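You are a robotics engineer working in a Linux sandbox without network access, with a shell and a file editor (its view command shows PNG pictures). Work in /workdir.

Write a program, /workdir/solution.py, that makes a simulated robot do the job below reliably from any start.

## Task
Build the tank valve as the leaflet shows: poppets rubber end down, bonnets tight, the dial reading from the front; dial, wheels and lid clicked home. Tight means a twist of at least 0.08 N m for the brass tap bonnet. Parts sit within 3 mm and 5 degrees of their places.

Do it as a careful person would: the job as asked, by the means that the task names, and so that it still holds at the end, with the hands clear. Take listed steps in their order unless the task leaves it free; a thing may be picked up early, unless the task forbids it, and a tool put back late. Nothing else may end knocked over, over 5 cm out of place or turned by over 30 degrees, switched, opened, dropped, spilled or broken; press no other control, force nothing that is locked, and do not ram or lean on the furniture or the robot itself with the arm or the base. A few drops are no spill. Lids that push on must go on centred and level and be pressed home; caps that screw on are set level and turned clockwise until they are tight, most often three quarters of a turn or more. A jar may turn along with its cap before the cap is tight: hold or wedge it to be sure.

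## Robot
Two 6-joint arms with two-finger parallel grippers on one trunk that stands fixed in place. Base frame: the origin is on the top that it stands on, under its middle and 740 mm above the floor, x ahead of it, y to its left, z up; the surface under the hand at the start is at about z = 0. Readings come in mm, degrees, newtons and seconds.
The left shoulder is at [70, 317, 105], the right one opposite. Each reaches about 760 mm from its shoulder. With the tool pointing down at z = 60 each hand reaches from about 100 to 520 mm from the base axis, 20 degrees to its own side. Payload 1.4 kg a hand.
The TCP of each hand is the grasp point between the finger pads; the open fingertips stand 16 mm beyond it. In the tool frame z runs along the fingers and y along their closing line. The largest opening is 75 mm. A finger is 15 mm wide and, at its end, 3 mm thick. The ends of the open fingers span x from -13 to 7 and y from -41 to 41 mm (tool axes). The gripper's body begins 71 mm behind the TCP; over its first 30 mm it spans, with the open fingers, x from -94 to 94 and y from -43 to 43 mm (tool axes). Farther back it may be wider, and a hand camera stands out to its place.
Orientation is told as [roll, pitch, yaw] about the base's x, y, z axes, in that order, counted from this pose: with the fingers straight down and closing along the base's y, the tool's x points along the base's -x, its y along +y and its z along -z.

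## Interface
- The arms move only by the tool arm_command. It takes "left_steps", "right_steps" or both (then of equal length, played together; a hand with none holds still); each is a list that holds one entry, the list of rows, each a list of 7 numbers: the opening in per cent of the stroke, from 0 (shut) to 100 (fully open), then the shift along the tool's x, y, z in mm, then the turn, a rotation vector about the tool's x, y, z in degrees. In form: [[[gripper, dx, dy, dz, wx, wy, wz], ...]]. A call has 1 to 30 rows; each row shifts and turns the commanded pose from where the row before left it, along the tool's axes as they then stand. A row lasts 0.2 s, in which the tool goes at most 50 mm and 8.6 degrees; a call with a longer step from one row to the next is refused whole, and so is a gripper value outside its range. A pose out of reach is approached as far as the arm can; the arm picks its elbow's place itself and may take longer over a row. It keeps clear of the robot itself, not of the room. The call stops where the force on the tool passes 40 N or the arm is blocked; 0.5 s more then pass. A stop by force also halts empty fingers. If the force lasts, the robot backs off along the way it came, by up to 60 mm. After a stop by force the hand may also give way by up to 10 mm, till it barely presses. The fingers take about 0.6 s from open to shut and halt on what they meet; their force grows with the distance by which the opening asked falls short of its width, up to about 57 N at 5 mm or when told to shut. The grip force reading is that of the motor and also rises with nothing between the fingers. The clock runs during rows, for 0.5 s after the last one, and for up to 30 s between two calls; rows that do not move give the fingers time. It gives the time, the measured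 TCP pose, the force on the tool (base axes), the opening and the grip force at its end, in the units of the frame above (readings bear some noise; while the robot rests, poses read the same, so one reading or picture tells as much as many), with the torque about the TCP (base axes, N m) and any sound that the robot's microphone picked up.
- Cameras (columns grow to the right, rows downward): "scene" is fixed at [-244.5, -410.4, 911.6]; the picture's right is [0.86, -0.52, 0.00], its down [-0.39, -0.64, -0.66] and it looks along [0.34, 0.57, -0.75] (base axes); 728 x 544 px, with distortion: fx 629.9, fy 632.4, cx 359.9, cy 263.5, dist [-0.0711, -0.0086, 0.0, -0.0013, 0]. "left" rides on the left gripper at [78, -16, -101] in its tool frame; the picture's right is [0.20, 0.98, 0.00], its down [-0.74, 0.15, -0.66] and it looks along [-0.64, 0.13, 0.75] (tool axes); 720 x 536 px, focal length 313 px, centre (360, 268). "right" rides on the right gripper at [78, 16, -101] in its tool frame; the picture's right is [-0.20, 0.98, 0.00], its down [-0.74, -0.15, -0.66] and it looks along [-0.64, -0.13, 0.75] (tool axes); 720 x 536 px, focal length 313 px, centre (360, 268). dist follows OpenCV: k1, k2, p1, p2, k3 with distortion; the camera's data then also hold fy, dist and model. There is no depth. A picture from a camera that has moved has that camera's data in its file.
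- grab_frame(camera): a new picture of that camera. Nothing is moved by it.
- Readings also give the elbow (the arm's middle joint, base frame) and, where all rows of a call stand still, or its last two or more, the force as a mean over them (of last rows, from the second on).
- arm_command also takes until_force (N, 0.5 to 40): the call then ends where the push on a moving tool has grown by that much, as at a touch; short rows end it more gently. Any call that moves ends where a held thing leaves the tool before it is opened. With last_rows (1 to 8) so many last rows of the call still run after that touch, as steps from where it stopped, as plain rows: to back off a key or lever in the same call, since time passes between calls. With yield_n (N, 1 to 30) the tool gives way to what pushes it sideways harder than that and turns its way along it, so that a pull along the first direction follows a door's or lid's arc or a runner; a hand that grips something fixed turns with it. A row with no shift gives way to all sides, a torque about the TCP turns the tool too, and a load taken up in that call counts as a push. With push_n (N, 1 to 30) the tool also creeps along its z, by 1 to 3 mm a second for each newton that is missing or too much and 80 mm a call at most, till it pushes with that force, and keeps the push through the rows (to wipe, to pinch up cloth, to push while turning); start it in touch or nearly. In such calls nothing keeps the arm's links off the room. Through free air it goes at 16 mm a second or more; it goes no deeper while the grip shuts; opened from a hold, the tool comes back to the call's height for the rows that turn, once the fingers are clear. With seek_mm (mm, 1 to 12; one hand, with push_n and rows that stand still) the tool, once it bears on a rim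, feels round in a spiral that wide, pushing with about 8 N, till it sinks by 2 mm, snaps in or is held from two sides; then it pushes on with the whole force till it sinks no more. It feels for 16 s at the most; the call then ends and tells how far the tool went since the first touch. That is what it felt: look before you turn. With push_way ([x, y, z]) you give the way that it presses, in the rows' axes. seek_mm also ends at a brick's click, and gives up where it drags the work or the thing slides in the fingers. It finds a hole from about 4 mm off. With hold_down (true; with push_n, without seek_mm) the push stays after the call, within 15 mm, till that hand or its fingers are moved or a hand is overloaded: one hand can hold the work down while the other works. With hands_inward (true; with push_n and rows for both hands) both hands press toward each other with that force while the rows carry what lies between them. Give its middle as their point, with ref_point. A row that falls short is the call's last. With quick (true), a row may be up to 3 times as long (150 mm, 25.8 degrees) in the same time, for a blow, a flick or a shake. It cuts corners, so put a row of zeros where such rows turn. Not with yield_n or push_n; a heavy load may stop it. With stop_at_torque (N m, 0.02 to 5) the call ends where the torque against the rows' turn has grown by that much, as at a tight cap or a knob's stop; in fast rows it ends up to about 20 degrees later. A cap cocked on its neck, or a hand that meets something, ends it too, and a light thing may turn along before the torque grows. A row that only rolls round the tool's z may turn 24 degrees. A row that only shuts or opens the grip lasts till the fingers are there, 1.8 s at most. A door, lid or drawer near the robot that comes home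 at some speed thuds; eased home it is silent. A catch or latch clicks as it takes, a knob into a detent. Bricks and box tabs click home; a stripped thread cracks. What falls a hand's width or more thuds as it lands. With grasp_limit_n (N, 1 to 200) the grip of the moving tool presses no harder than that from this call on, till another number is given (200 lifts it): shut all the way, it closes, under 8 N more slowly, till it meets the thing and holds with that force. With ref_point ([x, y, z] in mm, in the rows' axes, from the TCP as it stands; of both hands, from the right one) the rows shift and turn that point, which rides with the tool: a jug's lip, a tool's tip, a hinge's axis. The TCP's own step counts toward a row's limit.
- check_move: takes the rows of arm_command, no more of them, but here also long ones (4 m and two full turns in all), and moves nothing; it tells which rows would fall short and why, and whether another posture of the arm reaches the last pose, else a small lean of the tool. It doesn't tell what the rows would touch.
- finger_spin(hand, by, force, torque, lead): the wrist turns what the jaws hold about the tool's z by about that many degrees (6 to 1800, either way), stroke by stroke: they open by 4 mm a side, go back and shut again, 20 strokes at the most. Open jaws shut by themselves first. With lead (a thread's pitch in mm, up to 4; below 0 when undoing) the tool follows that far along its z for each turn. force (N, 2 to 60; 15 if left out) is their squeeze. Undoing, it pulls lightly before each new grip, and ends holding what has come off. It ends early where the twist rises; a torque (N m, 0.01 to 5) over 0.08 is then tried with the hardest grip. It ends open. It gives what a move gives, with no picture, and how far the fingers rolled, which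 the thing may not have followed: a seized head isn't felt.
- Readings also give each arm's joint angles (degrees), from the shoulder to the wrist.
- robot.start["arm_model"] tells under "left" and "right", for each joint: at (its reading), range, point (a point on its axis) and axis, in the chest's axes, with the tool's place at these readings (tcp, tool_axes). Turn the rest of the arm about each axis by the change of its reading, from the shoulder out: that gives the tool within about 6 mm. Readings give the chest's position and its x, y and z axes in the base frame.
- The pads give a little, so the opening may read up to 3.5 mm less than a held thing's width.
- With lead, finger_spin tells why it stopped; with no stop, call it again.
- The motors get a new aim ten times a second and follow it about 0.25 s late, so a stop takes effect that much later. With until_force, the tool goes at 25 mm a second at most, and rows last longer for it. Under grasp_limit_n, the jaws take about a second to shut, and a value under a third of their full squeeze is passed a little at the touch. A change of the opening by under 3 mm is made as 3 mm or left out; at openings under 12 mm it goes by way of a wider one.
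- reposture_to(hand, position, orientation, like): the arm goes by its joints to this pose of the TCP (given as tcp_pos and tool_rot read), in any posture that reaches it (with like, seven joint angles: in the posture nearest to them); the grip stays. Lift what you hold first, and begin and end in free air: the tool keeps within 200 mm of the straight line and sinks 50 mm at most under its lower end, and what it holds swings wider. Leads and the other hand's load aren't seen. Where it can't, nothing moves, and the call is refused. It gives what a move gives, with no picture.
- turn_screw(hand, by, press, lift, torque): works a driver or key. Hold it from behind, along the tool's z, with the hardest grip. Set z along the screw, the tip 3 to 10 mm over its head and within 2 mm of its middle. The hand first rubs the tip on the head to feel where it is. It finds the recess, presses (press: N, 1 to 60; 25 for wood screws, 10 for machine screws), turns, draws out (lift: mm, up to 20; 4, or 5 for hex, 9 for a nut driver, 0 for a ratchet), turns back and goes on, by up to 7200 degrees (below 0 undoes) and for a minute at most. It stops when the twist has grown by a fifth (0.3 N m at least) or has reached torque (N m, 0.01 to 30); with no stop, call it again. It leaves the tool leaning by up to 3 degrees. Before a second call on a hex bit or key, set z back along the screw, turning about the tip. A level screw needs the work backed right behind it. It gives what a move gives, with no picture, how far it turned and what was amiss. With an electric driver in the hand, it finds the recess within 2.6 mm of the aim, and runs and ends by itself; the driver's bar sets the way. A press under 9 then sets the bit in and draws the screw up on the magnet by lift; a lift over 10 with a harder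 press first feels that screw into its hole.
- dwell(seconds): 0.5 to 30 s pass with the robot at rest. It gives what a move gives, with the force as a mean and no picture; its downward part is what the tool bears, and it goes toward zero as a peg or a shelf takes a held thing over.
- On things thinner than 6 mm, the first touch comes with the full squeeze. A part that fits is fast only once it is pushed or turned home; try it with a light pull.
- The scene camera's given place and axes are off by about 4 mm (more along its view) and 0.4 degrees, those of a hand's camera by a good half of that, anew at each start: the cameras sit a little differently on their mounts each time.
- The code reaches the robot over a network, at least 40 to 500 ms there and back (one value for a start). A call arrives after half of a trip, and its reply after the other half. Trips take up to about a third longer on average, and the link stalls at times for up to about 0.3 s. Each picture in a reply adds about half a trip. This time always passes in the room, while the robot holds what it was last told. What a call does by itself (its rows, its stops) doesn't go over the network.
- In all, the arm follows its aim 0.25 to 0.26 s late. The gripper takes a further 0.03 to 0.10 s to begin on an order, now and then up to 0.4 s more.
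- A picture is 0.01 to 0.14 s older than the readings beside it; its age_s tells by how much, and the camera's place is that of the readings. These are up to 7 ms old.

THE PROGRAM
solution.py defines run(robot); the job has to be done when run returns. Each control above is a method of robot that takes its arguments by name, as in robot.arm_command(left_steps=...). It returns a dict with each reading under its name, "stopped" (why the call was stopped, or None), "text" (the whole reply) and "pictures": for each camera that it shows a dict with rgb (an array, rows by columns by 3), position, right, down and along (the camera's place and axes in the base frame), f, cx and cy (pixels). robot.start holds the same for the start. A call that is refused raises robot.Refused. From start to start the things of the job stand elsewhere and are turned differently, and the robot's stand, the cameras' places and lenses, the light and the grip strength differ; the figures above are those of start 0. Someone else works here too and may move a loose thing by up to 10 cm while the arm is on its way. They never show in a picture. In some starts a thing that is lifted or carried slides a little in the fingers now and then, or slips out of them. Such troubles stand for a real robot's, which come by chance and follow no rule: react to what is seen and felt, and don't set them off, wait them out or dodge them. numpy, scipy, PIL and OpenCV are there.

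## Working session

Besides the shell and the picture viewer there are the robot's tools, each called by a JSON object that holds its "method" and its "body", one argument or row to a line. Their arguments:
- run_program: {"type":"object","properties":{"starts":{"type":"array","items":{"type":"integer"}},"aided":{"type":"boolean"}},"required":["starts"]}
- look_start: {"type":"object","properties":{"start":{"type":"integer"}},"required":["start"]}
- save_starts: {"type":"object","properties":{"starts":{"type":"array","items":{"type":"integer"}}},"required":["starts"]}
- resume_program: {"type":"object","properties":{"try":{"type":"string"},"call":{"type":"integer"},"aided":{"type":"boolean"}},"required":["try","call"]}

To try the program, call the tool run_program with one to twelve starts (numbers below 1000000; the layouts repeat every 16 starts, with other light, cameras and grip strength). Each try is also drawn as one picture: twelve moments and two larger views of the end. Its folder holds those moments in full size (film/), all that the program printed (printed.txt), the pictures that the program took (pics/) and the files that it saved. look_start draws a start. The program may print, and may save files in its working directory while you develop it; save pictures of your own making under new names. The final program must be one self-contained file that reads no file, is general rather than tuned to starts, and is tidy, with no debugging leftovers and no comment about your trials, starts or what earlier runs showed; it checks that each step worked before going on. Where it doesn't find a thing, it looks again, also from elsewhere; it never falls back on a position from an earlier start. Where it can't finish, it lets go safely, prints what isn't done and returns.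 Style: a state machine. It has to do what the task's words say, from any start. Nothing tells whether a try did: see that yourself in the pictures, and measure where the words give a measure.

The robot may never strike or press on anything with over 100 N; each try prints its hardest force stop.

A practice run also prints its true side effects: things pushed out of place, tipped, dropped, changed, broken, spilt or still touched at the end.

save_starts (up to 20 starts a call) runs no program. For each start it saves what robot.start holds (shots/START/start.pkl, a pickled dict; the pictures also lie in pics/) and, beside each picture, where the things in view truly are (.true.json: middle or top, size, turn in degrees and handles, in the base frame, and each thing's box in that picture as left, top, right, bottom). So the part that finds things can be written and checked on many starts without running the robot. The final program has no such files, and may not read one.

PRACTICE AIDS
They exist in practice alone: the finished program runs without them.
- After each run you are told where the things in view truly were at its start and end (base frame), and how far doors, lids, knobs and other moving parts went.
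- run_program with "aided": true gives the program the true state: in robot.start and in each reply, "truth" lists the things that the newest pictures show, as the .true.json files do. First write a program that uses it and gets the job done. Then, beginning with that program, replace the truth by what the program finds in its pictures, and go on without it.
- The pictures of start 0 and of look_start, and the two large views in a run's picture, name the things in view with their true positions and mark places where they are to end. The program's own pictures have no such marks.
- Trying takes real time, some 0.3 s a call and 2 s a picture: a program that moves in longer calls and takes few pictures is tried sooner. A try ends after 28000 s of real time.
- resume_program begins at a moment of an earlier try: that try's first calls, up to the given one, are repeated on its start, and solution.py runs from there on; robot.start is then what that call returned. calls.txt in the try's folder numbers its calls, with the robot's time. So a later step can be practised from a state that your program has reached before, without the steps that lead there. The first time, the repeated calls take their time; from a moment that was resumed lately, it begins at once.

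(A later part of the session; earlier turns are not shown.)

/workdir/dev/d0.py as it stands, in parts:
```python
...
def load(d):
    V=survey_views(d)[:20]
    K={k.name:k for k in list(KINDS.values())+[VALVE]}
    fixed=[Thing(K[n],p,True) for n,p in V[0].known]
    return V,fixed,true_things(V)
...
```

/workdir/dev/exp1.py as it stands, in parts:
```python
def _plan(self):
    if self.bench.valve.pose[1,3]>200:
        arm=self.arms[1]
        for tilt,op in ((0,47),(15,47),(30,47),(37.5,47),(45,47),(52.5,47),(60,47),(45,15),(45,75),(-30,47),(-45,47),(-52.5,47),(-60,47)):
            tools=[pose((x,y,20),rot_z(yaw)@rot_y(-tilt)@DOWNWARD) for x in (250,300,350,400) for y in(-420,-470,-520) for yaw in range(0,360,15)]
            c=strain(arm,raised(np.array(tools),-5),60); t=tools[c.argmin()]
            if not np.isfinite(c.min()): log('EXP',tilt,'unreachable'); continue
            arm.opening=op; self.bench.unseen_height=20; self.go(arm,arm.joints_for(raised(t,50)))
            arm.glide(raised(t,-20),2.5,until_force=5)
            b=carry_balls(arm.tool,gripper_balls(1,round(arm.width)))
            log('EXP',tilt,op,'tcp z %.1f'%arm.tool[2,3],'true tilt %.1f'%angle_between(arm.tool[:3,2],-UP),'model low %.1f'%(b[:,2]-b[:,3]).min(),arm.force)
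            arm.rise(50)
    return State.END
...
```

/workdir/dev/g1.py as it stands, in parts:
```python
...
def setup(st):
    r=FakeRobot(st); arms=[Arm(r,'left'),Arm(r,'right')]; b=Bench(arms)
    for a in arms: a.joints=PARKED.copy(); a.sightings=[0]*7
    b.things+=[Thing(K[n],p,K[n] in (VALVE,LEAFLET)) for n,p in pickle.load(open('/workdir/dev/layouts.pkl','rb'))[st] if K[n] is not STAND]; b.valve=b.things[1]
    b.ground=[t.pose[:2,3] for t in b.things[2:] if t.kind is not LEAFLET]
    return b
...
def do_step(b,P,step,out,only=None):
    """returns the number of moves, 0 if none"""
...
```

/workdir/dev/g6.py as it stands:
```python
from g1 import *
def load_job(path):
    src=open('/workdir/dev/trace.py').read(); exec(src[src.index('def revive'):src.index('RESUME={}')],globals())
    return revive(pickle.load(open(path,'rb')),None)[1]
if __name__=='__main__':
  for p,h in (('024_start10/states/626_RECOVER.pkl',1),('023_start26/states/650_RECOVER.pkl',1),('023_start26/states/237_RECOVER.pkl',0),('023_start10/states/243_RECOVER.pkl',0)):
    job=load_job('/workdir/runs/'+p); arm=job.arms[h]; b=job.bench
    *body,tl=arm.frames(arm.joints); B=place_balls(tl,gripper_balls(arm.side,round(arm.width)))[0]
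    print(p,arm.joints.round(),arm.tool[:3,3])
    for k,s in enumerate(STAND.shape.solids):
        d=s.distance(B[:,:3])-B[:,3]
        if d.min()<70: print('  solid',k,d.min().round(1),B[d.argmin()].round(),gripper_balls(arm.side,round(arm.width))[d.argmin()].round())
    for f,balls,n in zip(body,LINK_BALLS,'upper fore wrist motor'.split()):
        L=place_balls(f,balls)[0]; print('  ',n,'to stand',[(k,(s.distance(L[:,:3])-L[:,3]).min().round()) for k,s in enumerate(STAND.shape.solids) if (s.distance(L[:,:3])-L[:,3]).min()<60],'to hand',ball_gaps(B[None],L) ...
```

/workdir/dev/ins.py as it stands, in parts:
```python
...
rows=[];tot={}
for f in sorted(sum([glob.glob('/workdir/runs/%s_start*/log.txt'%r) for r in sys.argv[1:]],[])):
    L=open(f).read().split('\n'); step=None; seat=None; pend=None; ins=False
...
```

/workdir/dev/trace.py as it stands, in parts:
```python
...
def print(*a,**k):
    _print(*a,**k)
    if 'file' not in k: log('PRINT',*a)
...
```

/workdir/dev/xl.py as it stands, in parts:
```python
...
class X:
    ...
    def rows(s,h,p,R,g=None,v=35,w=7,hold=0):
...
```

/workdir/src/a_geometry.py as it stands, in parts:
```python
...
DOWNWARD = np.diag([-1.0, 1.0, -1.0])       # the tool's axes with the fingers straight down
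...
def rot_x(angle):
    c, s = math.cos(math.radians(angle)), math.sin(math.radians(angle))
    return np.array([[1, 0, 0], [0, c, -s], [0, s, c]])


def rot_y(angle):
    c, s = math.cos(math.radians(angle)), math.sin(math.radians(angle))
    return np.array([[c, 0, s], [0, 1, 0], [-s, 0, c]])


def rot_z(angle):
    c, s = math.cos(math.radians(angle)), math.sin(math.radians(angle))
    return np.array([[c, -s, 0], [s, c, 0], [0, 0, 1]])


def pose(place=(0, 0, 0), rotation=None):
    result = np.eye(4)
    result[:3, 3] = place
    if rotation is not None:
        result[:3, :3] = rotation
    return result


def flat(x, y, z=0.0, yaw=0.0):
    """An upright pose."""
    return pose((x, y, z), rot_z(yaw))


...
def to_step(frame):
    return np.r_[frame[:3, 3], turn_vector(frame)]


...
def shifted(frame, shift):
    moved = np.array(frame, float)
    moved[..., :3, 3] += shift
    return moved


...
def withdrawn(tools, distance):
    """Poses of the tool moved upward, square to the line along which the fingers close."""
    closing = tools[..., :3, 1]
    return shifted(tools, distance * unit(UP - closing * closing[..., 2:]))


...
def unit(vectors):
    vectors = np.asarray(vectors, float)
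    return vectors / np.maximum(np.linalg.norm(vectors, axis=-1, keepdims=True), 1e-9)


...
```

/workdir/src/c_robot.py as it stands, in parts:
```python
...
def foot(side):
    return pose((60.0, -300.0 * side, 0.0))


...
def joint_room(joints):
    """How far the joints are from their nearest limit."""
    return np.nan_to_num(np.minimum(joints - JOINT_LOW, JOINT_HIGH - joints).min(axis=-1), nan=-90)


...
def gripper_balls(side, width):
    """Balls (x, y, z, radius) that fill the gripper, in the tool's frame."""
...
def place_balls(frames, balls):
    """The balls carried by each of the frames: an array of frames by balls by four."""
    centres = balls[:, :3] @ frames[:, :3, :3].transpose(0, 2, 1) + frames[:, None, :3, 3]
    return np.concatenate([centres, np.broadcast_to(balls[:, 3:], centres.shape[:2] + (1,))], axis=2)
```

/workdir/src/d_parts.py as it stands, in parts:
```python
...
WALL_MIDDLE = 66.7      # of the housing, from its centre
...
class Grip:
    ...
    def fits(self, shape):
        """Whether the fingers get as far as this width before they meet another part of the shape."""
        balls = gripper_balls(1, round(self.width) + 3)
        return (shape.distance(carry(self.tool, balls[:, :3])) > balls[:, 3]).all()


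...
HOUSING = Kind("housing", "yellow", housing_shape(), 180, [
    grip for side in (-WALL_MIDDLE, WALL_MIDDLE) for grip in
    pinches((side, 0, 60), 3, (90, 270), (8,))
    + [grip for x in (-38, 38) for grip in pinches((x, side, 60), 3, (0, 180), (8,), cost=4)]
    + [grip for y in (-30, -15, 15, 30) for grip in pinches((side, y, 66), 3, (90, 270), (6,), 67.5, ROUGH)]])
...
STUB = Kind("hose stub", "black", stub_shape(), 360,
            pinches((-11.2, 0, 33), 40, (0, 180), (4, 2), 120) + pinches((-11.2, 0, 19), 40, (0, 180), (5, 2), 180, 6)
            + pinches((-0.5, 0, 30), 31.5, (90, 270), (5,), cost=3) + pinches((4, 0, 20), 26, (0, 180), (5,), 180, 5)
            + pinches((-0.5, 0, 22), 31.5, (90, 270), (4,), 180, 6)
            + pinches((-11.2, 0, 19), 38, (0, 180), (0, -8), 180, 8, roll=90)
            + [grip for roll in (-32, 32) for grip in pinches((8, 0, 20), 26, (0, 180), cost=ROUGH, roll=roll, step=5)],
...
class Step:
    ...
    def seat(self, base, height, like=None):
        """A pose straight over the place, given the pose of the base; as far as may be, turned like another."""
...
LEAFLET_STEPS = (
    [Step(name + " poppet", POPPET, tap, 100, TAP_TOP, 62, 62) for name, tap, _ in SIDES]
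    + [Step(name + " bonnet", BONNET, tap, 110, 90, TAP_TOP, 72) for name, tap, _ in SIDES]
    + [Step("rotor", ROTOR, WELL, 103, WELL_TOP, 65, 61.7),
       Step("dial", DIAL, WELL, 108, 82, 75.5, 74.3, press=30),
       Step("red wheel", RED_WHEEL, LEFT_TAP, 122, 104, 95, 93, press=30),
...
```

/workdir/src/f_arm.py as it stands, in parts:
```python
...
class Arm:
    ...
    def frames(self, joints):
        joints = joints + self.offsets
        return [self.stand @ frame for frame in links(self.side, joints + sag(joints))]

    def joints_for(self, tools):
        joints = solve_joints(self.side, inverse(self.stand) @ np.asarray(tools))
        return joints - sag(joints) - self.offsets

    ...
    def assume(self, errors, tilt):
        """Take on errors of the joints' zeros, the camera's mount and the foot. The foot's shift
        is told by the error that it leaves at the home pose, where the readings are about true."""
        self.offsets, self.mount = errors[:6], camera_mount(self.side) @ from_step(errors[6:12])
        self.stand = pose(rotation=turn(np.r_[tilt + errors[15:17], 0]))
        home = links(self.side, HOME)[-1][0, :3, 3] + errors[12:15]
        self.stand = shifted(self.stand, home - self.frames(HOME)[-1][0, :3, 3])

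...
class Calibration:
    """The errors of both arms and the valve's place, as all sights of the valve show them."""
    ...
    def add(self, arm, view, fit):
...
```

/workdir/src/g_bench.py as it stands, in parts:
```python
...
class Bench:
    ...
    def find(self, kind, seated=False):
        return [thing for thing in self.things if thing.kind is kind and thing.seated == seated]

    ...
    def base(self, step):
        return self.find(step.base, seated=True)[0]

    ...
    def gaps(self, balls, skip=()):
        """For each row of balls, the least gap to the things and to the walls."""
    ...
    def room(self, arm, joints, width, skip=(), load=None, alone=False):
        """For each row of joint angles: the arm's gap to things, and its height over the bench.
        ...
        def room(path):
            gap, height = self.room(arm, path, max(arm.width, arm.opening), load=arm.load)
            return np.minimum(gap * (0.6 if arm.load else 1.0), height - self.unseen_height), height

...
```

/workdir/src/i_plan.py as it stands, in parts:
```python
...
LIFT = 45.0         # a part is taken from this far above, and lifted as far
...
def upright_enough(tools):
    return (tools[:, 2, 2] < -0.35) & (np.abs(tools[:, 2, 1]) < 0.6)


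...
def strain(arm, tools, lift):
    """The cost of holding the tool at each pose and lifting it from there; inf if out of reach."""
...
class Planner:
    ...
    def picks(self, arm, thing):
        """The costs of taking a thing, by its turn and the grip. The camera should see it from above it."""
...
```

```bash
cd /workdir; R=90 SZ=700 OMP_NUM_THREADS=1 python3 dev/show.py runs/029_start174 461; cd dev; cat > g12.py <<'E'
from g1 import *
st,seed=int(sys.argv[1]),int(sys.argv[2]); name=sys.argv[3]
b=setup(st); P=Planner(b); out=[]; rng=np.random.default_rng(seed*100+st)
sh=rng.normal(0,2.5,2)
for t in b.things[1:]:
    t.pose=shifted(pose(t.middle)@flat(0,0,0,rng.normal(0,2)*(not t.seated))@pose(-t.middle)@t.pose,np.r_[sh+rng.normal(0,1.5,2),0])
for arm in b.arms: arm.assume(rng.normal(0,1,17)*np.array(Calibration.ARM_SPREAD)*.8,np.array([0,-1.]))
for step in LEAFLET_STEPS:
    if step.title==name: break
    do_step(b,P,step,out)
print('valve',to_step(b.valve.pose))
for t in b.find(step.kind):
  print('thing',to_step(t.pose))
  for arm in b.arms:
    grips,poses=t.kind.grips,t.pose@t.turns
    tools=(poses[:,None]@np.array([g.tool for g in grips])).reshape(-1,4,4); s=strain(arm,tools,LIFT); seen=set(); rows=[]
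    print(arm.name,'offsets',arm.offsets.round(1),'reachable',np.isfinite(s).sum(),'picks',P.picks(arm,t).min())
    for i in np.flatnonzero(np.isfinite(s)):
        g=grips[i%len(grips)]; j=arm.joints_for(tools[i:i+1]); key=tuple(tools[i].round(1).ravel())
        if key in seen: continue
        seen.add(key); G=[b.room(arm,arm.joints_for(withdrawn(tools[i:i+1],h)),g.width+9,alone=True) for h in (0,13,45)]
        *body,tl=arm.frames(j); B=place_balls(tl,gripper_balls(arm.side,round(g.width+9)))[0]
        rows.append((np.min(G),g,tools[i],j[0],np.array(G)[:,:,0].T.round(1).tolist(),B,s[i]))
    rows.sort(key=lambda r:-r[0])
    for m,g,tl,j,G,B,sc in rows[:int(os.environ.get('N',6))]:
        print('   %.1f w'%m,g.width,g.bite,'cost %.0f strain %.0f'%(g.cost,sc),'z',tl[:3,2].round(2),'y',tl[:3,1].round(2),'q',j.round(),G,[(o.kind.name,b.gaps(B[None],[x for x in b.things if x is not o])[0].round(1)) for o in b.things if b.gaps(B[None],[x for x in b.things if x is not o])[0]<4])
E
OMP_NUM_THREADS=1 python3 g12.py 14 1 "red wheel"
```

```text
valve [ 314.7  -198.32    0.      0.      0.      0.06]
thing [341.21 -86.09   0.     0.     0.    94.61]
left offsets [ 0.3 -0.3  1.9  2.  -3.6 -2.8] reachable 770 picks inf
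   -0.8 w 33 1 cost 4 strain 2 z [-0.11 -0.23 -0.97] y [-0.9   0.43  0.  ] q [ 45.  40.  77.  55.  79. 114.] [[-0.8, 6.0, 18.6], [8.2, 21.2, 53.2]] [('valve', np.float64(-0.8)), ('red wheel', np.float64(1.8))]
   -1.2 w 33 1 cost 4 strain 2 z [-0.16 -0.35 -0.92] y [-0.9   0.43  0.  ] q [ 43.  39.  82.  49.  71. 112.] [[-1.2, 6.1, 18.8], [7.3, 20.3, 52.3]] [('valve', np.float64(-1.2)), ('red wheel', np.float64(1.9))]
   -1.3 w 33 1 cost 4 strain 0 z [-0.11 -0.23 -0.97] y [ 0.9  -0.43  0.  ] q [ 55.  48.  58.  64.  80. -56.] [[-1.3, 3.8, 17.0], [8.6, 21.6, 53.6]] [('valve', np.float64(-1.3)), ('red wheel', np.float64(1.5))]
   -1.5 w 33 1 cost 4 strain 0 z [-0.16 -0.35 -0.92] y [ 0.9  -0.43  0.  ] q [ 52.  43.  66.  57.  73. -58.] [[-1.5, 5.7, 17.3], [8.0, 21.0, 53.0]] [('valve', np.float64(-1.5)), ('red wheel', np.float64(1.6))]
   -1.6 w 33 1 cost 5 strain 1 z [-0.21 -0.45 -0.87] y [-0.9   0.43  0.  ] q [ 40.  38.  86.  44.  64. 111.] [[-1.6, 6.0, 19.2], [6.6, 19.6, 51.6]] [('valve', np.float64(-1.6)), ('red wheel', np.float64(2.0))]
   -1.7 w 33 1 cost 5 strain 1 z [-0.21 -0.45 -0.87] y [ 0.9  -0.43  0.  ] q [ 50.  40.  73.  50.  65. -59.] [[-1.7, 6.1, 18.0], [7.4, 20.4, 52.4]] [('valve', np.float64(-1.7)), ('red wheel', np.float64(1.8))]
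right offsets [-0.1 -0.9  2.8 -3.5  6.3  0.2] reachable 1218 picks inf
   -0.1 w 33 1 cost 3 strain 0 z [ 0.  0. -1.] y [-0.9   0.43  0.  ] q [ 38.  29.  91.  62.  83. -27.] [[-0.1, 5.7, 18.1], [9.9, 22.9, 54.9]] [('valve', np.float64(-0.1)), ('red wheel', np.float64(1.6))]
   -0.1 w 33 1 cost 3 strain 0 z [ 0.  0. -1.] y [-1.   -0.08  0.  ] q [ 40.  26.  95.  61.  83. -55.] [[-0.1, 3.5, 16.1], [9.9, 22.9, 54.9]] [('valve', np.float64(-0.1)), ('red wheel', np.float64(1.7))]
   -0.5 w 33 1 cost 3 strain 1 z [-0.06 -0.12 -0.99] y [-0.9   0.43  0.  ] q [ 39.  36.  82.  71.  86. -26.] [[-0.5, 5.8, 18.4], [9.0, 22.0, 54.0]] [('valve', np.float64(-0.5)), ('red wheel', np.float64(1.5))]
   -0.8 w 33 1 cost 3 strain 0 z [ 0.06  0.12 -0.99] y [-0.9   0.43  0.  ] q [ 36.  23.  99.  54.  80. -29.] [[-0.8, 5.7, 17.5], [9.2, 22.2, 54.2]] [('valve', np.float64(-0.8)), ('red wheel', np.float64(1.5))]
   -0.8 w 33 1 cost 3 strain 0 z [-0.01  0.13 -0.99] y [-1.   -0.08  0.  ] q [ 37.  22. 100.  56.  77. -57.] [[-0.8, 3.5, 16.1], [9.2, 22.2, 54.2]] [('valve', np.float64(-0.8)), ('red wheel', np.float64(1.6))]
   -1.0 w 33 1 cost 3 strain 0 z [ 0.01 -0.13 -0.99] y [-1.   -0.08  0.  ] q [ 43.  31.  90.  66.  89. -52.] [[-1.0, 3.9, 16.2], [9.0, 22.0, 54.0]] [('valve', np.float64(-1.0)), ('red wheel', np.float64(1.5))]
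```

View /workdir/v/a.png

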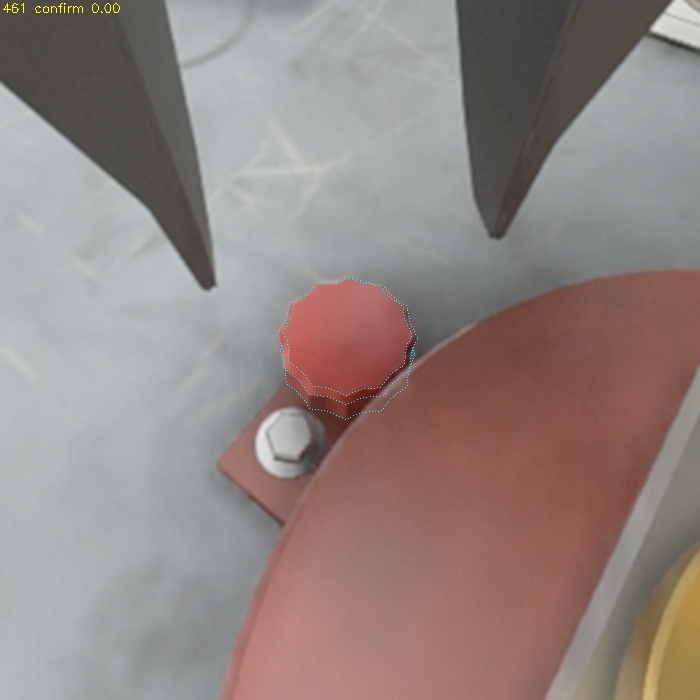

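```bash
cd /workdir/dev; for a in "0 housing" "2 housing" "6 housing" ; do set -- $a; N=4 OMP_NUM_THREADS=1 python3 g12.py 10 $1 "$2" | cut -c1-250; done; N=3 OMP_NUM_THREADS=1 python3 g12.py 10 1 "left hose stub" | cut -c1-250;  N=3 OMP_NUM_THREADS=1 python3 g12.py 10 8 "right hose stub" | cut -c1-250
```

```text
valve [498.34 -86.87   0.     0.     0.    90.04]
thing [749.98  12.83   0.     0.     0.   -84.7 ]
left offsets [-1.6  0.7 -0.2 -4.3  1.2 -1.1] reachable 0 picks inf
right offsets [-1.7 -2.5 -0.4 -1.2 -2.2  2. ] reachable 0 picks inf
valve [500.14 -86.48   0.     0.     0.    90.04]
thing [751.93  11.55   0.     0.     0.   -77.84]
left offsets [ 0.9  0.3  3.  -0.6 -2.8  0.4] reachable 0 picks inf
right offsets [-1.1  0.6 -1.2 -2.4  2.6  3. ] reachable 0 picks inf
valve [506.11 -82.75   0.     0.     0.    90.04]
thing [757.97  15.69   0.     0.     0.   -79.15]
left offsets [-0.3  1.  -2.4 -5.1  4.3  2.1] reachable 0 picks inf
right offsets [ 1.8 -0.6 -1.2  3.4  1.2 -2.5] reachable 0 picks inf
valve [501.28 -86.32   0.     0.     0.    90.04]
thing [ 612.95 -122.73    0.     -0.     -0.   -143.72]
left offsets [-1.2 -0.8  0.3  0.4 -0.8  1.4] reachable 3 picks inf
   -17.2 w 31.5 5 cost 12 strain 19 z [ 0.51 -0.7  -0.5 ] y [0.81 0.59 0.  ] q [ 35.  62.  49.  10.  73. -11.] [[-17.2, -14.9, -9.2], [0.3, 13.3, 45.3]] [('valve', np.float64(-16.8)), ('poppet', np.float64(-10.9)), ('housing', np.float64(-17.2)), ('b
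   -24.7 w 31.5 4 cost 15 strain 19 z [ 0.51 -0.7  -0.5 ] y [0.81 0.59 0.  ] q [ 35.  62.  50.   8.  73. -11.] [[-24.7, -16.0, -10.1], [-7.2, 5.8, 37.8]] [('valve', np.float64(-15.8)), ('poppet', np.float64(-9.3)), ('housing', np.float64(-24.7)), ('b
   -27.0 w 31.5 4 cost 15 strain 27 z [ 0.55 -0.74 -0.38] y [0.81 0.59 0.  ] q [34. 59. 64. -9. 72. -9.] [[-25.6, -20.3, -16.5], [-27.0, -14.0, 18.0]] [('valve', np.float64(-19.1)), ('poppet', np.float64(-12.6)), ('rotor', np.float64(3.3)), ('housing
right offsets [ 0.1 -1.1 -1.9 -2.5 -0.5 -1.8] reachable 32 picks inf
   -12.5 w 26 4.0 cost 36 strain 25 z [ 0.42  0.73 -0.55] y [-0.5   0.68  0.53] q [ 5. 54. 65. 26. 47.  3.] [[-12.5, -7.6, 6.1], [3.7, 14.7, 41.9]] [('valve', np.float64(-4.7)), ('housing', np.float64(-12.5))]
   -12.6 w 26 4.0 cost 39 strain 32 z [ 0.54  0.73 -0.42] y [-0.5   0.68  0.53] q [ 5. 47. 85. -0. 48. 12.] [[-12.6, -7.0, 3.9], [1.2, 12.2, 39.3]] [('valve', np.float64(-6.2)), ('housing', np.float64(-12.6))]
   -12.7 w 26 4.0 cost 38 strain 29 z [ 0.48  0.73 -0.49] y [-0.5   0.68  0.53] q [ 5. 50. 76. 12. 47.  7.] [[-12.7, -7.2, 6.5], [3.6, 14.7, 41.8]] [('valve', np.float64(-5.5)), ('housing', np.float64(-12.7))]
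thing [ 750.49 -116.      0.     -0.     -0.   -117.32]
left offsets [-1.2 -0.8  0.3  0.4 -0.8  1.4] reachable 0 picks inf
right offsets [ 0.1 -1.1 -1.9 -2.5 -0.5 -1.8] reachable 1 picks inf
   -17.5 w 26 4.0 cost 39 strain 38 z [ 0.63  0.65 -0.42] y [-0.75  0.39 -0.53] q [  9.  76.  31.  20.  58. -52.] [[4.7, 6.1, 15.7], [-17.5, -6.5, 20.7]] []
valve [499.05 -83.87   0.     0.     0.    90.04]
thing [ 754.72 -119.03    0.     -0.     -0.   -119.32]
left offsets [-0.1  1.2 -0.1  2.3 -1.2  1.7] reachable 0 picks inf
right offsets [ 1.1 -0.7  0.9 -3.4 -1.8  3.4] reachable 2 picks inf
   -6.2 w 26 4.0 cost 38 strain 47 z [ 0.67  0.57 -0.49] y [-0.74  0.42 -0.53] q [ 11.  78.  23.  25.  67. -56.] [[4.7, 6.1, 15.7], [-6.2, 4.9, 32.0]] []
   -17.5 w 26 4.0 cost 39 strain 34 z [ 0.66  0.63 -0.42] y [-0.74  0.42 -0.53] q [  9.  74.  34.  15.  62. -55.] [[4.7, 6.1, 15.7], [-17.5, -6.5, 20.7]] []
```

```bash
cd /workdir; grep -h "MOVE ho\|MOVE le.*stub\|MOVE ri.*stub\|Setback" runs/029_start170/log.txt runs/027_start154/log.txt runs/025_start138/log.txt | cut -c1-190; python3 - <<'E'
import cv2
im=cv2.imread('/workdir/runs/029_start170/film.png'); print(im.shape)
E
ls runs/029_start170/film
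```

```text
 502 c271 PRINT Setback: the fingers did not get down to the bonnet
 862 c573 MOVE housing right cost 53.8 from [ 616.2 -123.7   18.9] tilt 38/38 w 40 bite 4 RELAY [ 240. -210.    0.] tilt 0>0
 887 c590 MOVE housing left cost 119.7 from [756.8  13.1  37.6] tilt 68/68 w 3 bite 6 RELAY [180. -60.   0.] tilt 0>0
 915 c615 MOVE housing right cost 6.0 from [181.8 -62.   37.6] tilt 23/23 w 3 bite 8 final
 942 c644 MOVE left hose stub right cost 7.0 from [ 242.  -209.8   18.9] tilt 15/15 w 31.5 bite 5 final
 953 c653 PRINT Setback: the hose stub has slipped out of the fingers
 965 c656 MOVE left hose stub right cost 6.6 from [ 329.5 -179.4   18.9] tilt 15/15 w 31.5 bite 5 final
 989 c678 MOVE right hose stub right cost 155.0 from [ 750.8 -117.6   18.9] tilt 49/49 w 26 bite 4.0 RELAY [ 240. -210.    0.] tilt 0>0
 995 c683 PRINT Setback: the right arm cannot reach that pose
 996 c685 MOVE right hose stub right cost 154.9 from [ 753.9 -115.9   20.3] tilt 53/53 w 26 bite 4.0 RELAY [ 240. -210.    0.] tilt 0>0
1020 c705 MOVE right hose stub right cost 40.0 from [ 241.6 -209.1   18.9] tilt 0/0 w 40 bite 4 RELAY [ 240. -210.    0.] tilt 0>0
1037 c720 MOVE right hose stub right cost 26.4 from [ 240.7 -211.6   18.9] tilt 38/38 w 40 bite 2 final
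 707 c491 MOVE housing right cost 53.4 from [ 616.8 -123.5   18.9] tilt 38/38 w 40 bite 4 RELAY [ 240. -210.    0.] tilt 0>0
 725 c505 MOVE housing left cost 119.6 from [757.5  12.8  37.6] tilt 68/68 w 3 bite 6 RELAY [180. -60.   0.] tilt 0>0
 746 c523 MOVE housing right cost 6.1 from [181.3 -62.1  37.6] tilt 23/23 w 3 bite 8 final
 770 c550 MOVE left hose stub right cost 7.0 from [ 241.  -209.8   18.9] tilt 15/15 w 31.5 bite 5 final
 789 c572 MOVE right hose stub right cost 155.1 from [ 750.4 -114.8   18.9] tilt 49/49 w 26 bite 4.0 RELAY [ 240. -210.    0.] tilt 0>0
 794 c576 PRINT Setback: the fingers did not get down to the hose stub
 795 c578 MOVE right hose stub right cost 158.7 from [ 752.7 -113.9   19.8] tilt 53/53 w 26 bite 4.0 RELAY [ 240. -210.    0.] tilt 0>0
 798 c580 MOVE right hose stub right cost 182.0 from [ 751.5 -112.3   18.9] tilt 53/53 w 26 bite 4.0 RELAY [ 240. -210.    0.] tilt 0>0
 819 c599 MOVE right hose stub right cost 40.1 from [ 240.8 -207.3   18.9] tilt 0/0 w 40 bite 4 RELAY [ 240. -210.    0.] tilt 0>0
 833 c612 MOVE right hose stub right cost 26.5 from [ 240.2 -211.1   18.9] tilt 38/38 w 40 bite 2 final
 408 c238 PRINT Setback: the fingers did not get down to the bonnet
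 634 c494 MOVE housing right cost 54.6 from [ 615.7 -124.2   18.9] tilt 38/38 w 40 bite 4 RELAY [ 240. -210.    0.] tilt 0>0
 651 c507 MOVE housing left cost 119.5 from [755.4  15.   37.6] tilt 68/68 w 3 bite 6 RELAY [180. -60.   0.] tilt 0>0
 674 c523 MOVE housing right cost 6.0 from [182.3 -63.6  37.6] tilt 23/23 w 3 bite 8 final
 699 c548 MOVE left hose stub right cost 7.0 from [ 241.7 -209.6   18.9] tilt 15/15 w 31.5 bite 5 final
 718 c566 MOVE right hose stub right cost 154.8 from [ 749.7 -115.7   18.9] tilt 49/49 w 26 bite 4.0 RELAY [ 240. -210.    0.] tilt 0>0
 740 c581 PRINT Setback: the hose stub does not get down to the bench there
 751 c590 MOVE right hose stub right cost 63.0 from [ 240.6 -207.    15.8] tilt 52/38 w 26 bite 5 RELAY [ 240. -330.    0.] tilt 90>0
 769 c605 MOVE right hose stub right cost 26.8 from [ 238.7 -331.9   18.9] tilt 38/38 w 40 bite 2 final
(1000, 1280, 3)
00_0s.png
01_37s.png
02_80s.png
03_162s.png
04_249s.png
05_347s.png
06_479s.png
07_663s.png
08_863s.png
09_1073s.png
10_1258s.png
11_1469s.png
```

```bash
cd /workdir/dev; cat > g13.py <<'E'
"""g13.py layouts... : the planner on a layout with the calibrations of real runs"""
from g6 import *
CAL='/workdir/dev/cals.pkl'
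if not os.path.exists(CAL):
    C=[]
    for d in sorted(sum([glob.glob('/workdir/runs/%s_start*'%r) for r in ('025','027','029')],[])):
        job=load_job(sorted(glob.glob(d+'/states/*PLAN.pkl'))[0]); st=int(d.split('start')[1])
        C.append((st,[(a.offsets,a.mount,a.stand) for a in job.arms],job.bench.valve.pose))
    pickle.dump(C,open(CAL,'wb'))
C=pickle.load(open(CAL,'rb'))
def make(st,k):
    b=setup(st); rng=np.random.default_rng(k*100+st); s,cal,vp=C[k]
    sh=vp[:2,3]-setup(s%16).valve.pose[:2,3]
    for t in b.things[1:]:
        t.pose=shifted(pose(t.middle)@flat(0,0,0,rng.normal(0,1.5)*(not t.seated))@pose(-t.middle)@t.pose,np.r_[sh+rng.normal(0,1.5,2),0])
    for arm,c in zip(b.arms,cal): arm.offsets,arm.mount,arm.stand=c
    return b
def go(a):
    st,k=a; b=make(st,k); P=Planner(b); out=[]; only=os.environ.get('ONLY')
    for step in LEAFLET_STEPS:
        if only and not re.search(only,step.title):
            t=b.find(step.kind)[0]; t.pose=step.seat(b.base(step).pose,step.home); t.seated=True
        else: do_step(b,P,step,out)
    return f'{st}/{k}',[o for o in out if 'NO PLAN' in o or float(o.split('cost')[1].split()[0])>float(os.environ.get('C',999))]
if __name__=='__main__':
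    n=int(os.environ.get('N',len(C))); bad=0
    with Pool(2) as p:
        for k,o in p.imap(go,[(int(st),k) for st in sys.argv[1:] or range(16) for k in range(n)]):
            bad+=any('NO PLAN' in l for l in o)
            for l in o: print(k,l[:135],flush=True)
    print('bad',bad,'of',n*len(sys.argv[1:] or range(16)))
E
time ONLY="housing|stub" OMP_NUM_THREADS=1 python3 g13.py 10; ONLY="red" OMP_NUM_THREADS=1 python3 g13.py 14 | tail -1
```

```text
10/1   housing: NO PLAN [array([750.51,  12.61,   0.  ,   0.  ,   0.  , -81.33])] 1.2s
10/4   right hose stub: NO PLAN [array([ 751.4 , -116.07,    0.  ,   -0.  ,   -0.  , -121.59])] 0.2s
10/5   housing: NO PLAN [array([753.78,  15.2 ,   0.  ,   0.  ,   0.  , -81.69])] 1.1s
10/8   right hose stub: NO PLAN [array([ 752.05, -115.19,    0.  ,   -0.  ,   -0.  , -119.38])] 0.1s
10/15   right hose stub: NO PLAN [array([ 748.64, -115.41,    0.  ,   -0.  ,   -0.  , -118.62])] 0.2s
10/16   housing: NO PLAN [array([751.84,  13.68,   0.  ,   0.  ,   0.  , -78.72])] 1.1s
10/17   housing: NO PLAN [array([752.8 ,  12.71,   0.  ,   0.  ,   0.  , -80.47])] 1.2s
10/20   right hose stub: NO PLAN [array([ 750.04, -114.65,    0.  ,   -0.  ,   -0.  , -121.09])] 0.2s
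10/21   housing: NO PLAN [array([753.38,  13.69,   0.  ,   0.  ,   0.  , -80.8 ])] 1.2s
10/27   housing: NO PLAN [array([753.35,  12.5 ,   0.  ,   0.  ,   0.  , -80.08])] 1.2s
10/31   left hose stub: NO PLAN [array([ 615.28, -125.72,    0.  ,   -0.  ,   -0.  , -143.09]), array([ 749.78, -113.49,    0.  ,   -0.  ,   
10/31   right hose stub: NO PLAN [array([ 749.78, -113.49,    0.  ,   -0.  ,   -0.  , -118.56])] 0.2s
10/32   housing: NO PLAN [array([754.49,  12.9 ,   0.  ,   0.  ,   0.  , -79.4 ])] 1.3s
10/33   housing: NO PLAN [array([751.95,  11.18,   0.  ,   0.  ,   0.  , -83.6 ])] 1.2s
10/35   right hose stub: NO PLAN [array([ 612.07, -126.89,    0.  ,   -0.  ,   -0.  , -140.57])] 0.2s
bad 14 of 36
bad 10 of 36
real	1m11.001s
user	2m15.329s
sys	0m3.609s
```

```bash
cd /workdir/dev; cat > g14.py <<'E'
"""search grips for far things in layout 10"""
from g13 import *
def margin(arm,tools,lift):
    """how much farther (mm, outward) the thing could stand"""
    out=unit((tools[:,:3,3]-foot(arm.side)[:3,3])*(1,1,0)); m=np.full(len(tools),-99.)
    for d in range(-20,60,4):
        ok=np.ones(len(tools),bool)
        for h in (0,lift): ok&=joint_room(arm.joints_for(shifted(withdrawn(tools,h),out*d)))>3
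        m[ok]=d
    return m
def study(b,t,cands,lift=45):
    cands=[(k,g) for k,g in cands if g.fits(t.kind.shape)]
    for arm in b.arms:
        for T in t.kind.turns:
            tools=t.pose@T@np.array([g.tool for k,g in cands]); ok=np.flatnonzero(upright_enough(tools)); m=margin(arm,tools[ok],lift); rows=[]
            for i,mm in zip(ok[m>-20],m[m>-20]):
                k,g=cands[i]; J=arm.joints_for([shifted(withdrawn(tools[i],h),min(mm,0)*unit((tools[i,:3,3]-foot(arm.side)[:3,3])*(1,1,0))) for h in(0,13,lift)])
                gap,h=b.room(arm,J,g.width+9,[t] if mm<0 else [],alone=True); gg=min(gap.min(),h.min())
                if gg>-3: rows.append((mm,gg,k,J[0].round()))
            rows.sort(key=lambda r:-r[0]-min(r[1],3))
            for r in rows[:int(os.environ.get('R',6))]: print(arm.name,'margin %d gap %.1f'%r[:2],*r[2:])
if __name__=='__main__':
  b=make(10,1); 
  for step in LEAFLET_STEPS[:8]:
    t=b.find(step.kind)[0]; t.pose=step.seat(b.base(step).pose,step.home); t.seated=True
  t=b.find(HOUSING)[0]; print(to_step(t.pose))
  S=WALL_MIDDLE
  c=[(('full',side,y,z,bite,yaw,tilt),Grip(pose((side,y,z),rot_z(yaw)@rot_y(tilt)@DOWNWARD),bite,3,0)) for side in(-S,S) for y in (-60,-55,-50,-45,-38,-30,30,38,45,50,55,60) for z in (66,70) for bite in (3,6) for yaw in (90,270) for tilt in (-67.5,-60,-52.5,-45,45,52.5,60,67.5)]
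  c+=[(('slot',side,y,z,bite,yaw,tilt),Grip(pose((y,side,z),rot_z(yaw)@rot_y(tilt)@DOWNWARD),bite,3,0)) for side in(-S,S) for y in (-55,-45,-30,-20,20,30,45,55) for z in (66,70) for bite in (3,6) for yaw in (0,180) for tilt in (-67.5,-60,-52.5,-45,45,52.5,60,67.5)]
  R=study(b,t,c); print('lift 20'); study(b,t,c,20)
E
OMP_NUM_THREADS=1 python3 g14.py
```

```text
[750.51  12.61   0.     0.     0.   -81.33]
left margin 8 gap 2.7 ('full', -66.7, -30, 70, 3, 90, -67.5) [ 26.  61.  46.  11. 121.  14.]
left margin 4 gap 1.6 ('full', -66.7, -30, 70, 6, 90, -67.5) [ 26.  62.  45.  11. 121.  14.]
left margin -12 gap 17.0 ('full', -66.7, -45, 70, 6, 90, -60) [ 26.  59.  44.  23. 119.  18.]
left margin -16 gap 18.4 ('full', -66.7, -38, 66, 6, 90, -60) [ 25.  60.  44.  23. 118.  18.]
left margin -16 gap 19.4 ('full', -66.7, -38, 70, 3, 90, -60) [ 26.  59.  44.  23. 118.  18.]
left margin -16 gap 20.1 ('full', -66.7, -38, 70, 6, 90, -60) [ 25.  60.  43.  24. 118.  18.]
left margin 8 gap 2.7 ('full', 66.7, 30, 70, 3, 270, -67.5) [ 26.  61.  46.  11. 121.  14.]
left margin 4 gap 1.6 ('full', 66.7, 30, 70, 6, 270, -67.5) [ 26.  62.  45.  11. 121.  14.]
left margin -12 gap 17.0 ('full', 66.7, 45, 70, 6, 270, -60) [ 26.  59.  44.  23. 119.  18.]
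left margin -16 gap 18.4 ('full', 66.7, 38, 66, 6, 270, -60) [ 25.  60.  44.  23. 118.  18.]
left margin -16 gap 19.4 ('full', 66.7, 38, 70, 3, 270, -60) [ 26.  59.  44.  23. 118.  18.]
left margin -16 gap 20.1 ('full', 66.7, 38, 70, 6, 270, -60) [ 25.  60.  43.  24. 118.  18.]
right margin 0 gap -0.2 ('full', 66.7, -45, 70, 6, 90, -60) [ 22.  60.  44.  15. 101.  10.]
right margin -4 gap 1.3 ('full', 66.7, -38, 70, 3, 90, -60) [ 22.  60.  43.  16. 101.  10.]
right margin -4 gap -0.2 ('full', 66.7, -38, 70, 6, 90, -60) [ 22.  61.  41.  16. 101.  10.]
right margin -12 gap 1.3 ('full', 66.7, -30, 70, 3, 90, -60) [ 22.  60.  43.  16. 101.  10.]
right margin -8 gap -2.7 ('full', 66.7, -30, 66, 3, 90, -60) [ 22.  62.  41.  16. 101.  10.]
right margin -12 gap -0.2 ('full', 66.7, -30, 70, 6, 90, -60) [ 22.  61.  41.  16. 101.  10.]
right margin 0 gap -0.2 ('full', -66.7, 45, 70, 6, 270, -60) [ 22.  60.  44.  15. 101.  10.]
right margin -4 gap 1.3 ('full', -66.7, 38, 70, 3, 270, -60) [ 22.  60.  43.  16. 101.  10.]
right margin -4 gap -0.2 ('full', -66.7, 38, 70, 6, 270, -60) [ 22.  61.  41.  16. 101.  10.]
right margin -12 gap 1.3 ('full', -66.7, 30, 70, 3, 270, -60) [ 22.  60.  43.  16. 101.  10.]
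right margin -8 gap -2.7 ('full', -66.7, 30, 66, 3, 270, -60) [ 22.  62.  41.  16. 101.  10.]
right margin -12 gap -0.2 ('full', -66.7, 30, 70, 6, 270, -60) [ 22.  61.  41.  16. 101.  10.]
lift 20
left margin 12 gap 2.7 ('full', -66.7, -30, 70, 3, 90, -67.5) [ 26.  61.  46.  11. 121.  14.]
left margin 12 gap 1.6 ('full', -66.7, -30, 70, 6, 90, -67.5) [ 26.  62.  45.  11. 121.  14.]
left margin 0 gap 0.5 ('full', -66.7, -45, 70, 6, 90, -60) [ 26.  66.  32.  29. 119.  18.]
left margin -8 gap 18.4 ('full', -66.7, -38, 66, 6, 90, -60) [ 25.  64.  36.  26. 118.  18.]
left margin -8 gap 19.6 ('full', -66.7, -38, 70, 3, 90, -60) [ 25.  63.  37.  27. 118.  18.]
left margin -8 gap 20.5 ('full', -66.7, -38, 70, 6, 90, -60) [ 25.  64.  35.  28. 118.  18.]
left margin 12 gap 2.7 ('full', 66.7, 30, 70, 3, 270, -67.5) [ 26.  61.  46.  11. 121.  14.]
left margin 12 gap 1.6 ('full', 66.7, 30, 70, 6, 270, -67.5) [ 26.  62.  45.  11. 121.  14.]
left margin 0 gap 0.5 ('full', 66.7, 45, 70, 6, 270, -60) [ 26.  66.  32.  29. 119.  18.]
left margin -8 gap 18.4 ('full', 66.7, 38, 66, 6, 270, -60) [ 25.  64.  36.  26. 118.  18.]
left margin -8 gap 19.6 ('full', 66.7, 38, 70, 3, 270, -60) [ 25.  63.  37.  27. 118.  18.]
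left margin -8 gap 20.5 ('full', 66.7, 38, 70, 6, 270, -60) [ 25.  64.  35.  28. 118.  18.]
right margin 8 gap -0.2 ('full', 66.7, -45, 70, 6, 90, -60) [ 22.  60.  44.  15. 101.  10.]
right margin 4 gap 1.3 ('full', 66.7, -38, 70, 3, 90, -60) [ 22.  62.  39.  17. 101.  10.]
right margin 4 gap -0.2 ('full', 66.7, -38, 70, 6, 90, -60) [ 22.  63.  37.  18. 101.  10.]
right margin -4 gap 1.3 ('full', 66.7, -30, 70, 3, 90, -60) [ 22.  64.  36.  19. 101.  10.]
right margin 0 gap -2.7 ('full', 66.7, -30, 66, 3, 90, -60) [ 22.  66.  32.  21. 101.  10.]
right margin -4 gap -0.2 ('full', 66.7, -30, 70, 6, 90, -60) [ 22.  66.  33.  20. 101.  10.]
right margin 8 gap -0.2 ('full', -66.7, 45, 70, 6, 270, -60) [ 22.  60.  44.  15. 101.  10.]
right margin 4 gap 1.3 ('full', -66.7, 38, 70, 3, 270, -60) [ 22.  62.  39.  17. 101.  10.]
right margin 4 gap -0.2 ('full', -66.7, 38, 70, 6, 270, -60) [ 22.  63.  37.  18. 101.  10.]
right margin -4 gap 1.3 ('full', -66.7, 30, 70, 3, 270, -60) [ 22.  64.  36.  19. 101.  10.]
right margin 0 gap -2.7 ('full', -66.7, 30, 66, 3, 270, -60) [ 22.  66.  32.  21. 101.  10.]
right margin -4 gap -0.2 ('full', -66.7, 30, 70, 6, 270, -60) [ 22.  66.  33.  20. 101.  10.]
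```

```bash
cd /workdir/dev; cat > g15.py <<'E'
from g14 import *
for k in (8,31):
  b=make(10,k); print('== cal',k)
  for step in LEAFLET_STEPS[:8]:
    t=b.find(step.kind)[0]; t.pose=step.seat(b.base(step).pose,step.home); t.seated=True
  t=b.find(HOUSING)[0]; S=WALL_MIDDLE
  c=[(('seg',side,x,z,bite,yaw,tilt),Grip(pose((x,side,z),rot_z(yaw)@rot_y(tilt)@DOWNWARD),bite,52.6,0)) for side in(-S,S) for x in (-42,42) for z in (62,) for bite in (8,) for yaw in (90,270) for tilt in (-67.5,-60,-52.5,-45,-37.5,37.5,45,52.5,60,67.5)]
  if k==8: study(b,t,c)
  t.pose=LEAFLET_STEPS[8].seat(b.valve.pose,40); t.seated=True
  t=max(b.find(STUB),key=lambda t:t.pose[0,3]); b.things.remove(min(b.find(STUB),key=lambda t:t.pose[0,3])); print(to_step(t.pose))
  c=[(('tube',x,bite,roll,yaw,tilt),Grip(pose((x,0,20),rot_x(roll)@rot_z(yaw)@rot_y(tilt)@DOWNWARD),bite,26,0)) for x in (8,11) for bite in (2,4) for roll in range(-50,51,5) for yaw in (0,180) for tilt in np.arange(-80,81,2.5)]
  study(b,t,c)
  print('lift 20'); study(b,t,c,20)
  print('twisted')
  c=[(('tube',x,bite,tw,yaw,tilt),Grip(pose((x,0,20),rot_z(yaw+tw)@rot_y(tilt)@DOWNWARD),bite,40,0)) for x in (8,) for bite in (4,) for tw in (-45,-30,-20,-10,10,20,30,45) for yaw in (0,180) for tilt in np.arange(-80,81,2.5)]
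  os.environ['R']='12'; study(b,t,c); os.environ['R']='6'
E
OMP_NUM_THREADS=1 python3 g15.py | sed 's/np.float64//g'
```

```text
== cal 8
right margin -4 gap 6.4 ('seg', -66.7, -42, 62, 8, 90, -67.5) [ 34.  66.  40.  10. 112.  10.]
right margin -4 gap 6.4 ('seg', 66.7, 42, 62, 8, 270, -67.5) [ 34.  66.  40.  10. 112.  10.]
[ 752.05 -115.19    0.     -0.     -0.   -119.38]
right margin 12 gap -0.6 ('tube', 11, 2, 35, 180, (-52.5)) [ 12.  69.  40.  16.  69. -55.]
right margin 8 gap 4.1 ('tube', 11, 2, 35, 180, (-50.0)) [ 13.  70.  36.  20.  71. -55.]
right margin 8 gap -0.6 ('tube', 8, 2, 35, 180, (-52.5)) [ 12.  70.  38.  17.  69. -54.]
right margin 4 gap 4.1 ('tube', 8, 2, 35, 180, (-50.0)) [ 13.  72.  34.  21.  72. -55.]
right margin 4 gap 3.0 ('tube', 8, 4, 35, 180, (-50.0)) [ 13.  73.  32.  22.  72. -55.]
right margin 4 gap 4.2 ('tube', 11, 2, 35, 180, (-47.5)) [ 13.  73.  30.  25.  74. -55.]
lift 20
right margin 12 gap -0.6 ('tube', 11, 2, 35, 180, (-52.5)) [ 12.  69.  40.  16.  69. -55.]
right margin 8 gap 4.1 ('tube', 11, 2, 35, 180, (-50.0)) [ 13.  70.  36.  20.  71. -55.]
right margin 8 gap -0.6 ('tube', 8, 2, 35, 180, (-52.5)) [ 12.  70.  38.  17.  69. -54.]
right margin 4 gap 4.1 ('tube', 8, 2, 35, 180, (-50.0)) [ 13.  72.  34.  21.  72. -55.]
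right margin 4 gap 3.0 ('tube', 8, 4, 35, 180, (-50.0)) [ 13.  73.  32.  22.  72. -55.]
right margin 4 gap 4.2 ('tube', 11, 2, 35, 180, (-47.5)) [ 13.  73.  30.  25.  74. -55.]
twisted
== cal 31
[ 749.78 -113.49    0.     -0.     -0.   -118.56]
right margin 8 gap -1.3 ('tube', 11, 2, 35, 180, (-52.5)) [ 11.  71.  36.  20.  66. -54.]
right margin 4 gap 1.9 ('tube', 11, 2, 35, 180, (-50.0)) [ 12.  73.  31.  24.  69. -54.]
right margin 4 gap -0.6 ('tube', 8, 2, 35, 180, (-52.5)) [ 11.  72.  33.  21.  67. -54.]
right margin 0 gap 4.2 ('tube', 11, 2, 35, 180, (-47.5)) [ 12.  76.  23.  30.  72. -54.]
right margin 4 gap -1.6 ('tube', 11, 4, 35, 180, (-52.5)) [ 11.  72.  34.  20.  67. -54.]
right margin 4 gap -1.6 ('tube', 8, 4, 35, 180, (-52.5)) [ 11.  73.  31.  22.  67. -54.]
lift 20
right margin 8 gap -1.3 ('tube', 11, 2, 35, 180, (-52.5)) [ 11.  71.  36.  20.  66. -54.]
right margin 4 gap 1.9 ('tube', 11, 2, 35, 180, (-50.0)) [ 12.  73.  31.  24.  69. -54.]
right margin 4 gap -0.6 ('tube', 8, 2, 35, 180, (-52.5)) [ 11.  72.  33.  21.  67. -54.]
right margin 0 gap 4.2 ('tube', 11, 2, 35, 180, (-47.5)) [ 12.  76.  23.  30.  72. -54.]
right margin 4 gap -1.6 ('tube', 11, 4, 35, 180, (-52.5)) [ 11.  72.  34.  20.  67. -54.]
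right margin 4 gap -1.6 ('tube', 8, 4, 35, 180, (-52.5)) [ 11.  73.  31.  22.  67. -54.]
twisted
```

```bash
cd /workdir/dev; cat > g15.py <<'E'
from g14 import *
def study(b,t,cands,lift=45,R=8):
    n=len(cands); cands=[(k,g) for k,g in cands if g.fits(t.kind.shape)]; print(len(cands),'of',n,'fit')
    for arm in b.arms:
            tools=t.pose@np.array([g.tool for k,g in cands]); ok=np.flatnonzero(upright_enough(tools)); m=margin(arm,tools[ok],lift); rows=[]
            for i,mm in zip(ok[m>=0],m[m>=0]):
                k,g=cands[i]; J=arm.joints_for([withdrawn(tools[i],h) for h in(0,13,lift)])
                gap,h=b.room(arm,J,g.width+9,alone=True); gg=min(gap.min(),h.min())
                rows.append((mm,gg,k,J[0].round(),'h %.0f'%h.min(),[(o.kind.name,round(float(x),1)) for o in b.things if (x:=b.room(arm,J,g.width+9,[y for y in b.things if y is not o],alone=True)[0].min())<3]))
            rows.sort(key=lambda r:-min(r[0],30)-3*min(r[1],3))
            for r in rows[:R]: print(arm.name,'margin %d gap %.1f'%r[:2],*r[2:])
if __name__=='__main__':
 for k in (8,):
  b=make(10,k); print('== cal',k)
  for step in LEAFLET_STEPS[:8]:
    t=b.find(step.kind)[0]; t.pose=step.seat(b.base(step).pose,step.home); t.seated=True
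  t=b.find(HOUSING)[0]; S=WALL_MIDDLE
  c=[(('seg',side,x,z,bite,yaw,tilt),Grip(pose((x,side,z),rot_z(yaw)@rot_y(tilt)@DOWNWARD),bite,52.6,0)) for side in(-S,S) for x in (-42,42) for z in (62,68) for bite in (8,) for yaw in (90,270) for tilt in (-67.5,-60,-52.5,-45,-37.5,37.5,45,52.5,60,67.5)]
  if k==8: study(b,t,c)
  t.pose=LEAFLET_STEPS[8].seat(b.valve.pose,40); t.seated=True
  t=max(b.find(STUB),key=lambda t:t.pose[0,3]); b.things.remove(min(b.find(STUB),key=lambda t:t.pose[0,3])); print(to_step(t.pose))
  print('twisted')
  c=[(('tube',x,bite,tw,yaw,tilt),Grip(pose((x,0,20),rot_z(yaw+tw)@rot_y(tilt)@DOWNWARD),bite,34,0)) for x in (10,) for bite in (4,) for tw in (-45,-30,-20,-10,10,20,30,45) for yaw in (0,180) for tilt in np.arange(-80,81,2.5)]
  study(b,t,c)
E
OMP_NUM_THREADS=1 python3 g15.py | sed 's/np.float64//g'
```

```text
== cal 8
92 of 160 fit
left margin 0 gap -1.0 ('seg', -66.7, -42, 68, 8, 90, -60) [ 30.  61.  41.  23. 124.  27.] h 37 [('valve', -1.0)]
left margin 28 gap -11.9 ('seg', -66.7, -42, 62, 8, 90, -67.5) [ 31.  56.  59.   3. 128.  23.] h 11 [('valve', -11.9)]
left margin 0 gap -7.0 ('seg', -66.7, -42, 62, 8, 90, -60) [ 30.  61.  42.  22. 124.  27.] h 31 [('valve', -7.0)]
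left margin 24 gap -16.1 ('seg', -66.7, -42, 68, 8, 90, -67.5) [ 31.  55.  58.   4. 128.  23.] h 17 [('valve', -16.1)]
right margin 24 gap -14.1 ('seg', -66.7, 42, 62, 8, 90, -67.5) [ 26.  57.  58.   0. 105.   6.] h 11 [('valve', -14.1)]
right margin 24 gap -16.1 ('seg', -66.7, 42, 68, 8, 90, -67.5) [ 26.  57.  58.   1. 105.   6.] h 17 [('valve', -16.1), ('poppet', 0.7)]
right margin 0 gap -9.2 ('seg', -66.7, 42, 62, 8, 90, -60) [ 25.  63.  40.  20. 104.   8.] h 31 [('valve', -9.2), ('poppet', 2.6), ('bonnet', 2.5), ('green wheel', -0.9)]
[ 752.05 -115.19    0.     -0.     -0.   -119.38]
twisted
282 of 1040 fit
right margin 4 gap -22.5 ('tube', 10, 4, -30, 180, (-65.0)) [11. 70. 41.  8. 72. -9.] h -22 [('hose stub', -1.3)]
right margin 12 gap -29.1 ('tube', 10, 4, -30, 180, (-67.5)) [11. 68. 47.  2. 72. -8.] h -29 [('hose stub', -1.2)]
right margin 0 gap -29.1 ('tube', 10, 4, -20, 180, (-67.5)) [  8.  74.  34.  11.  61. -14.] h -29 [('hose stub', 2.2)]
```

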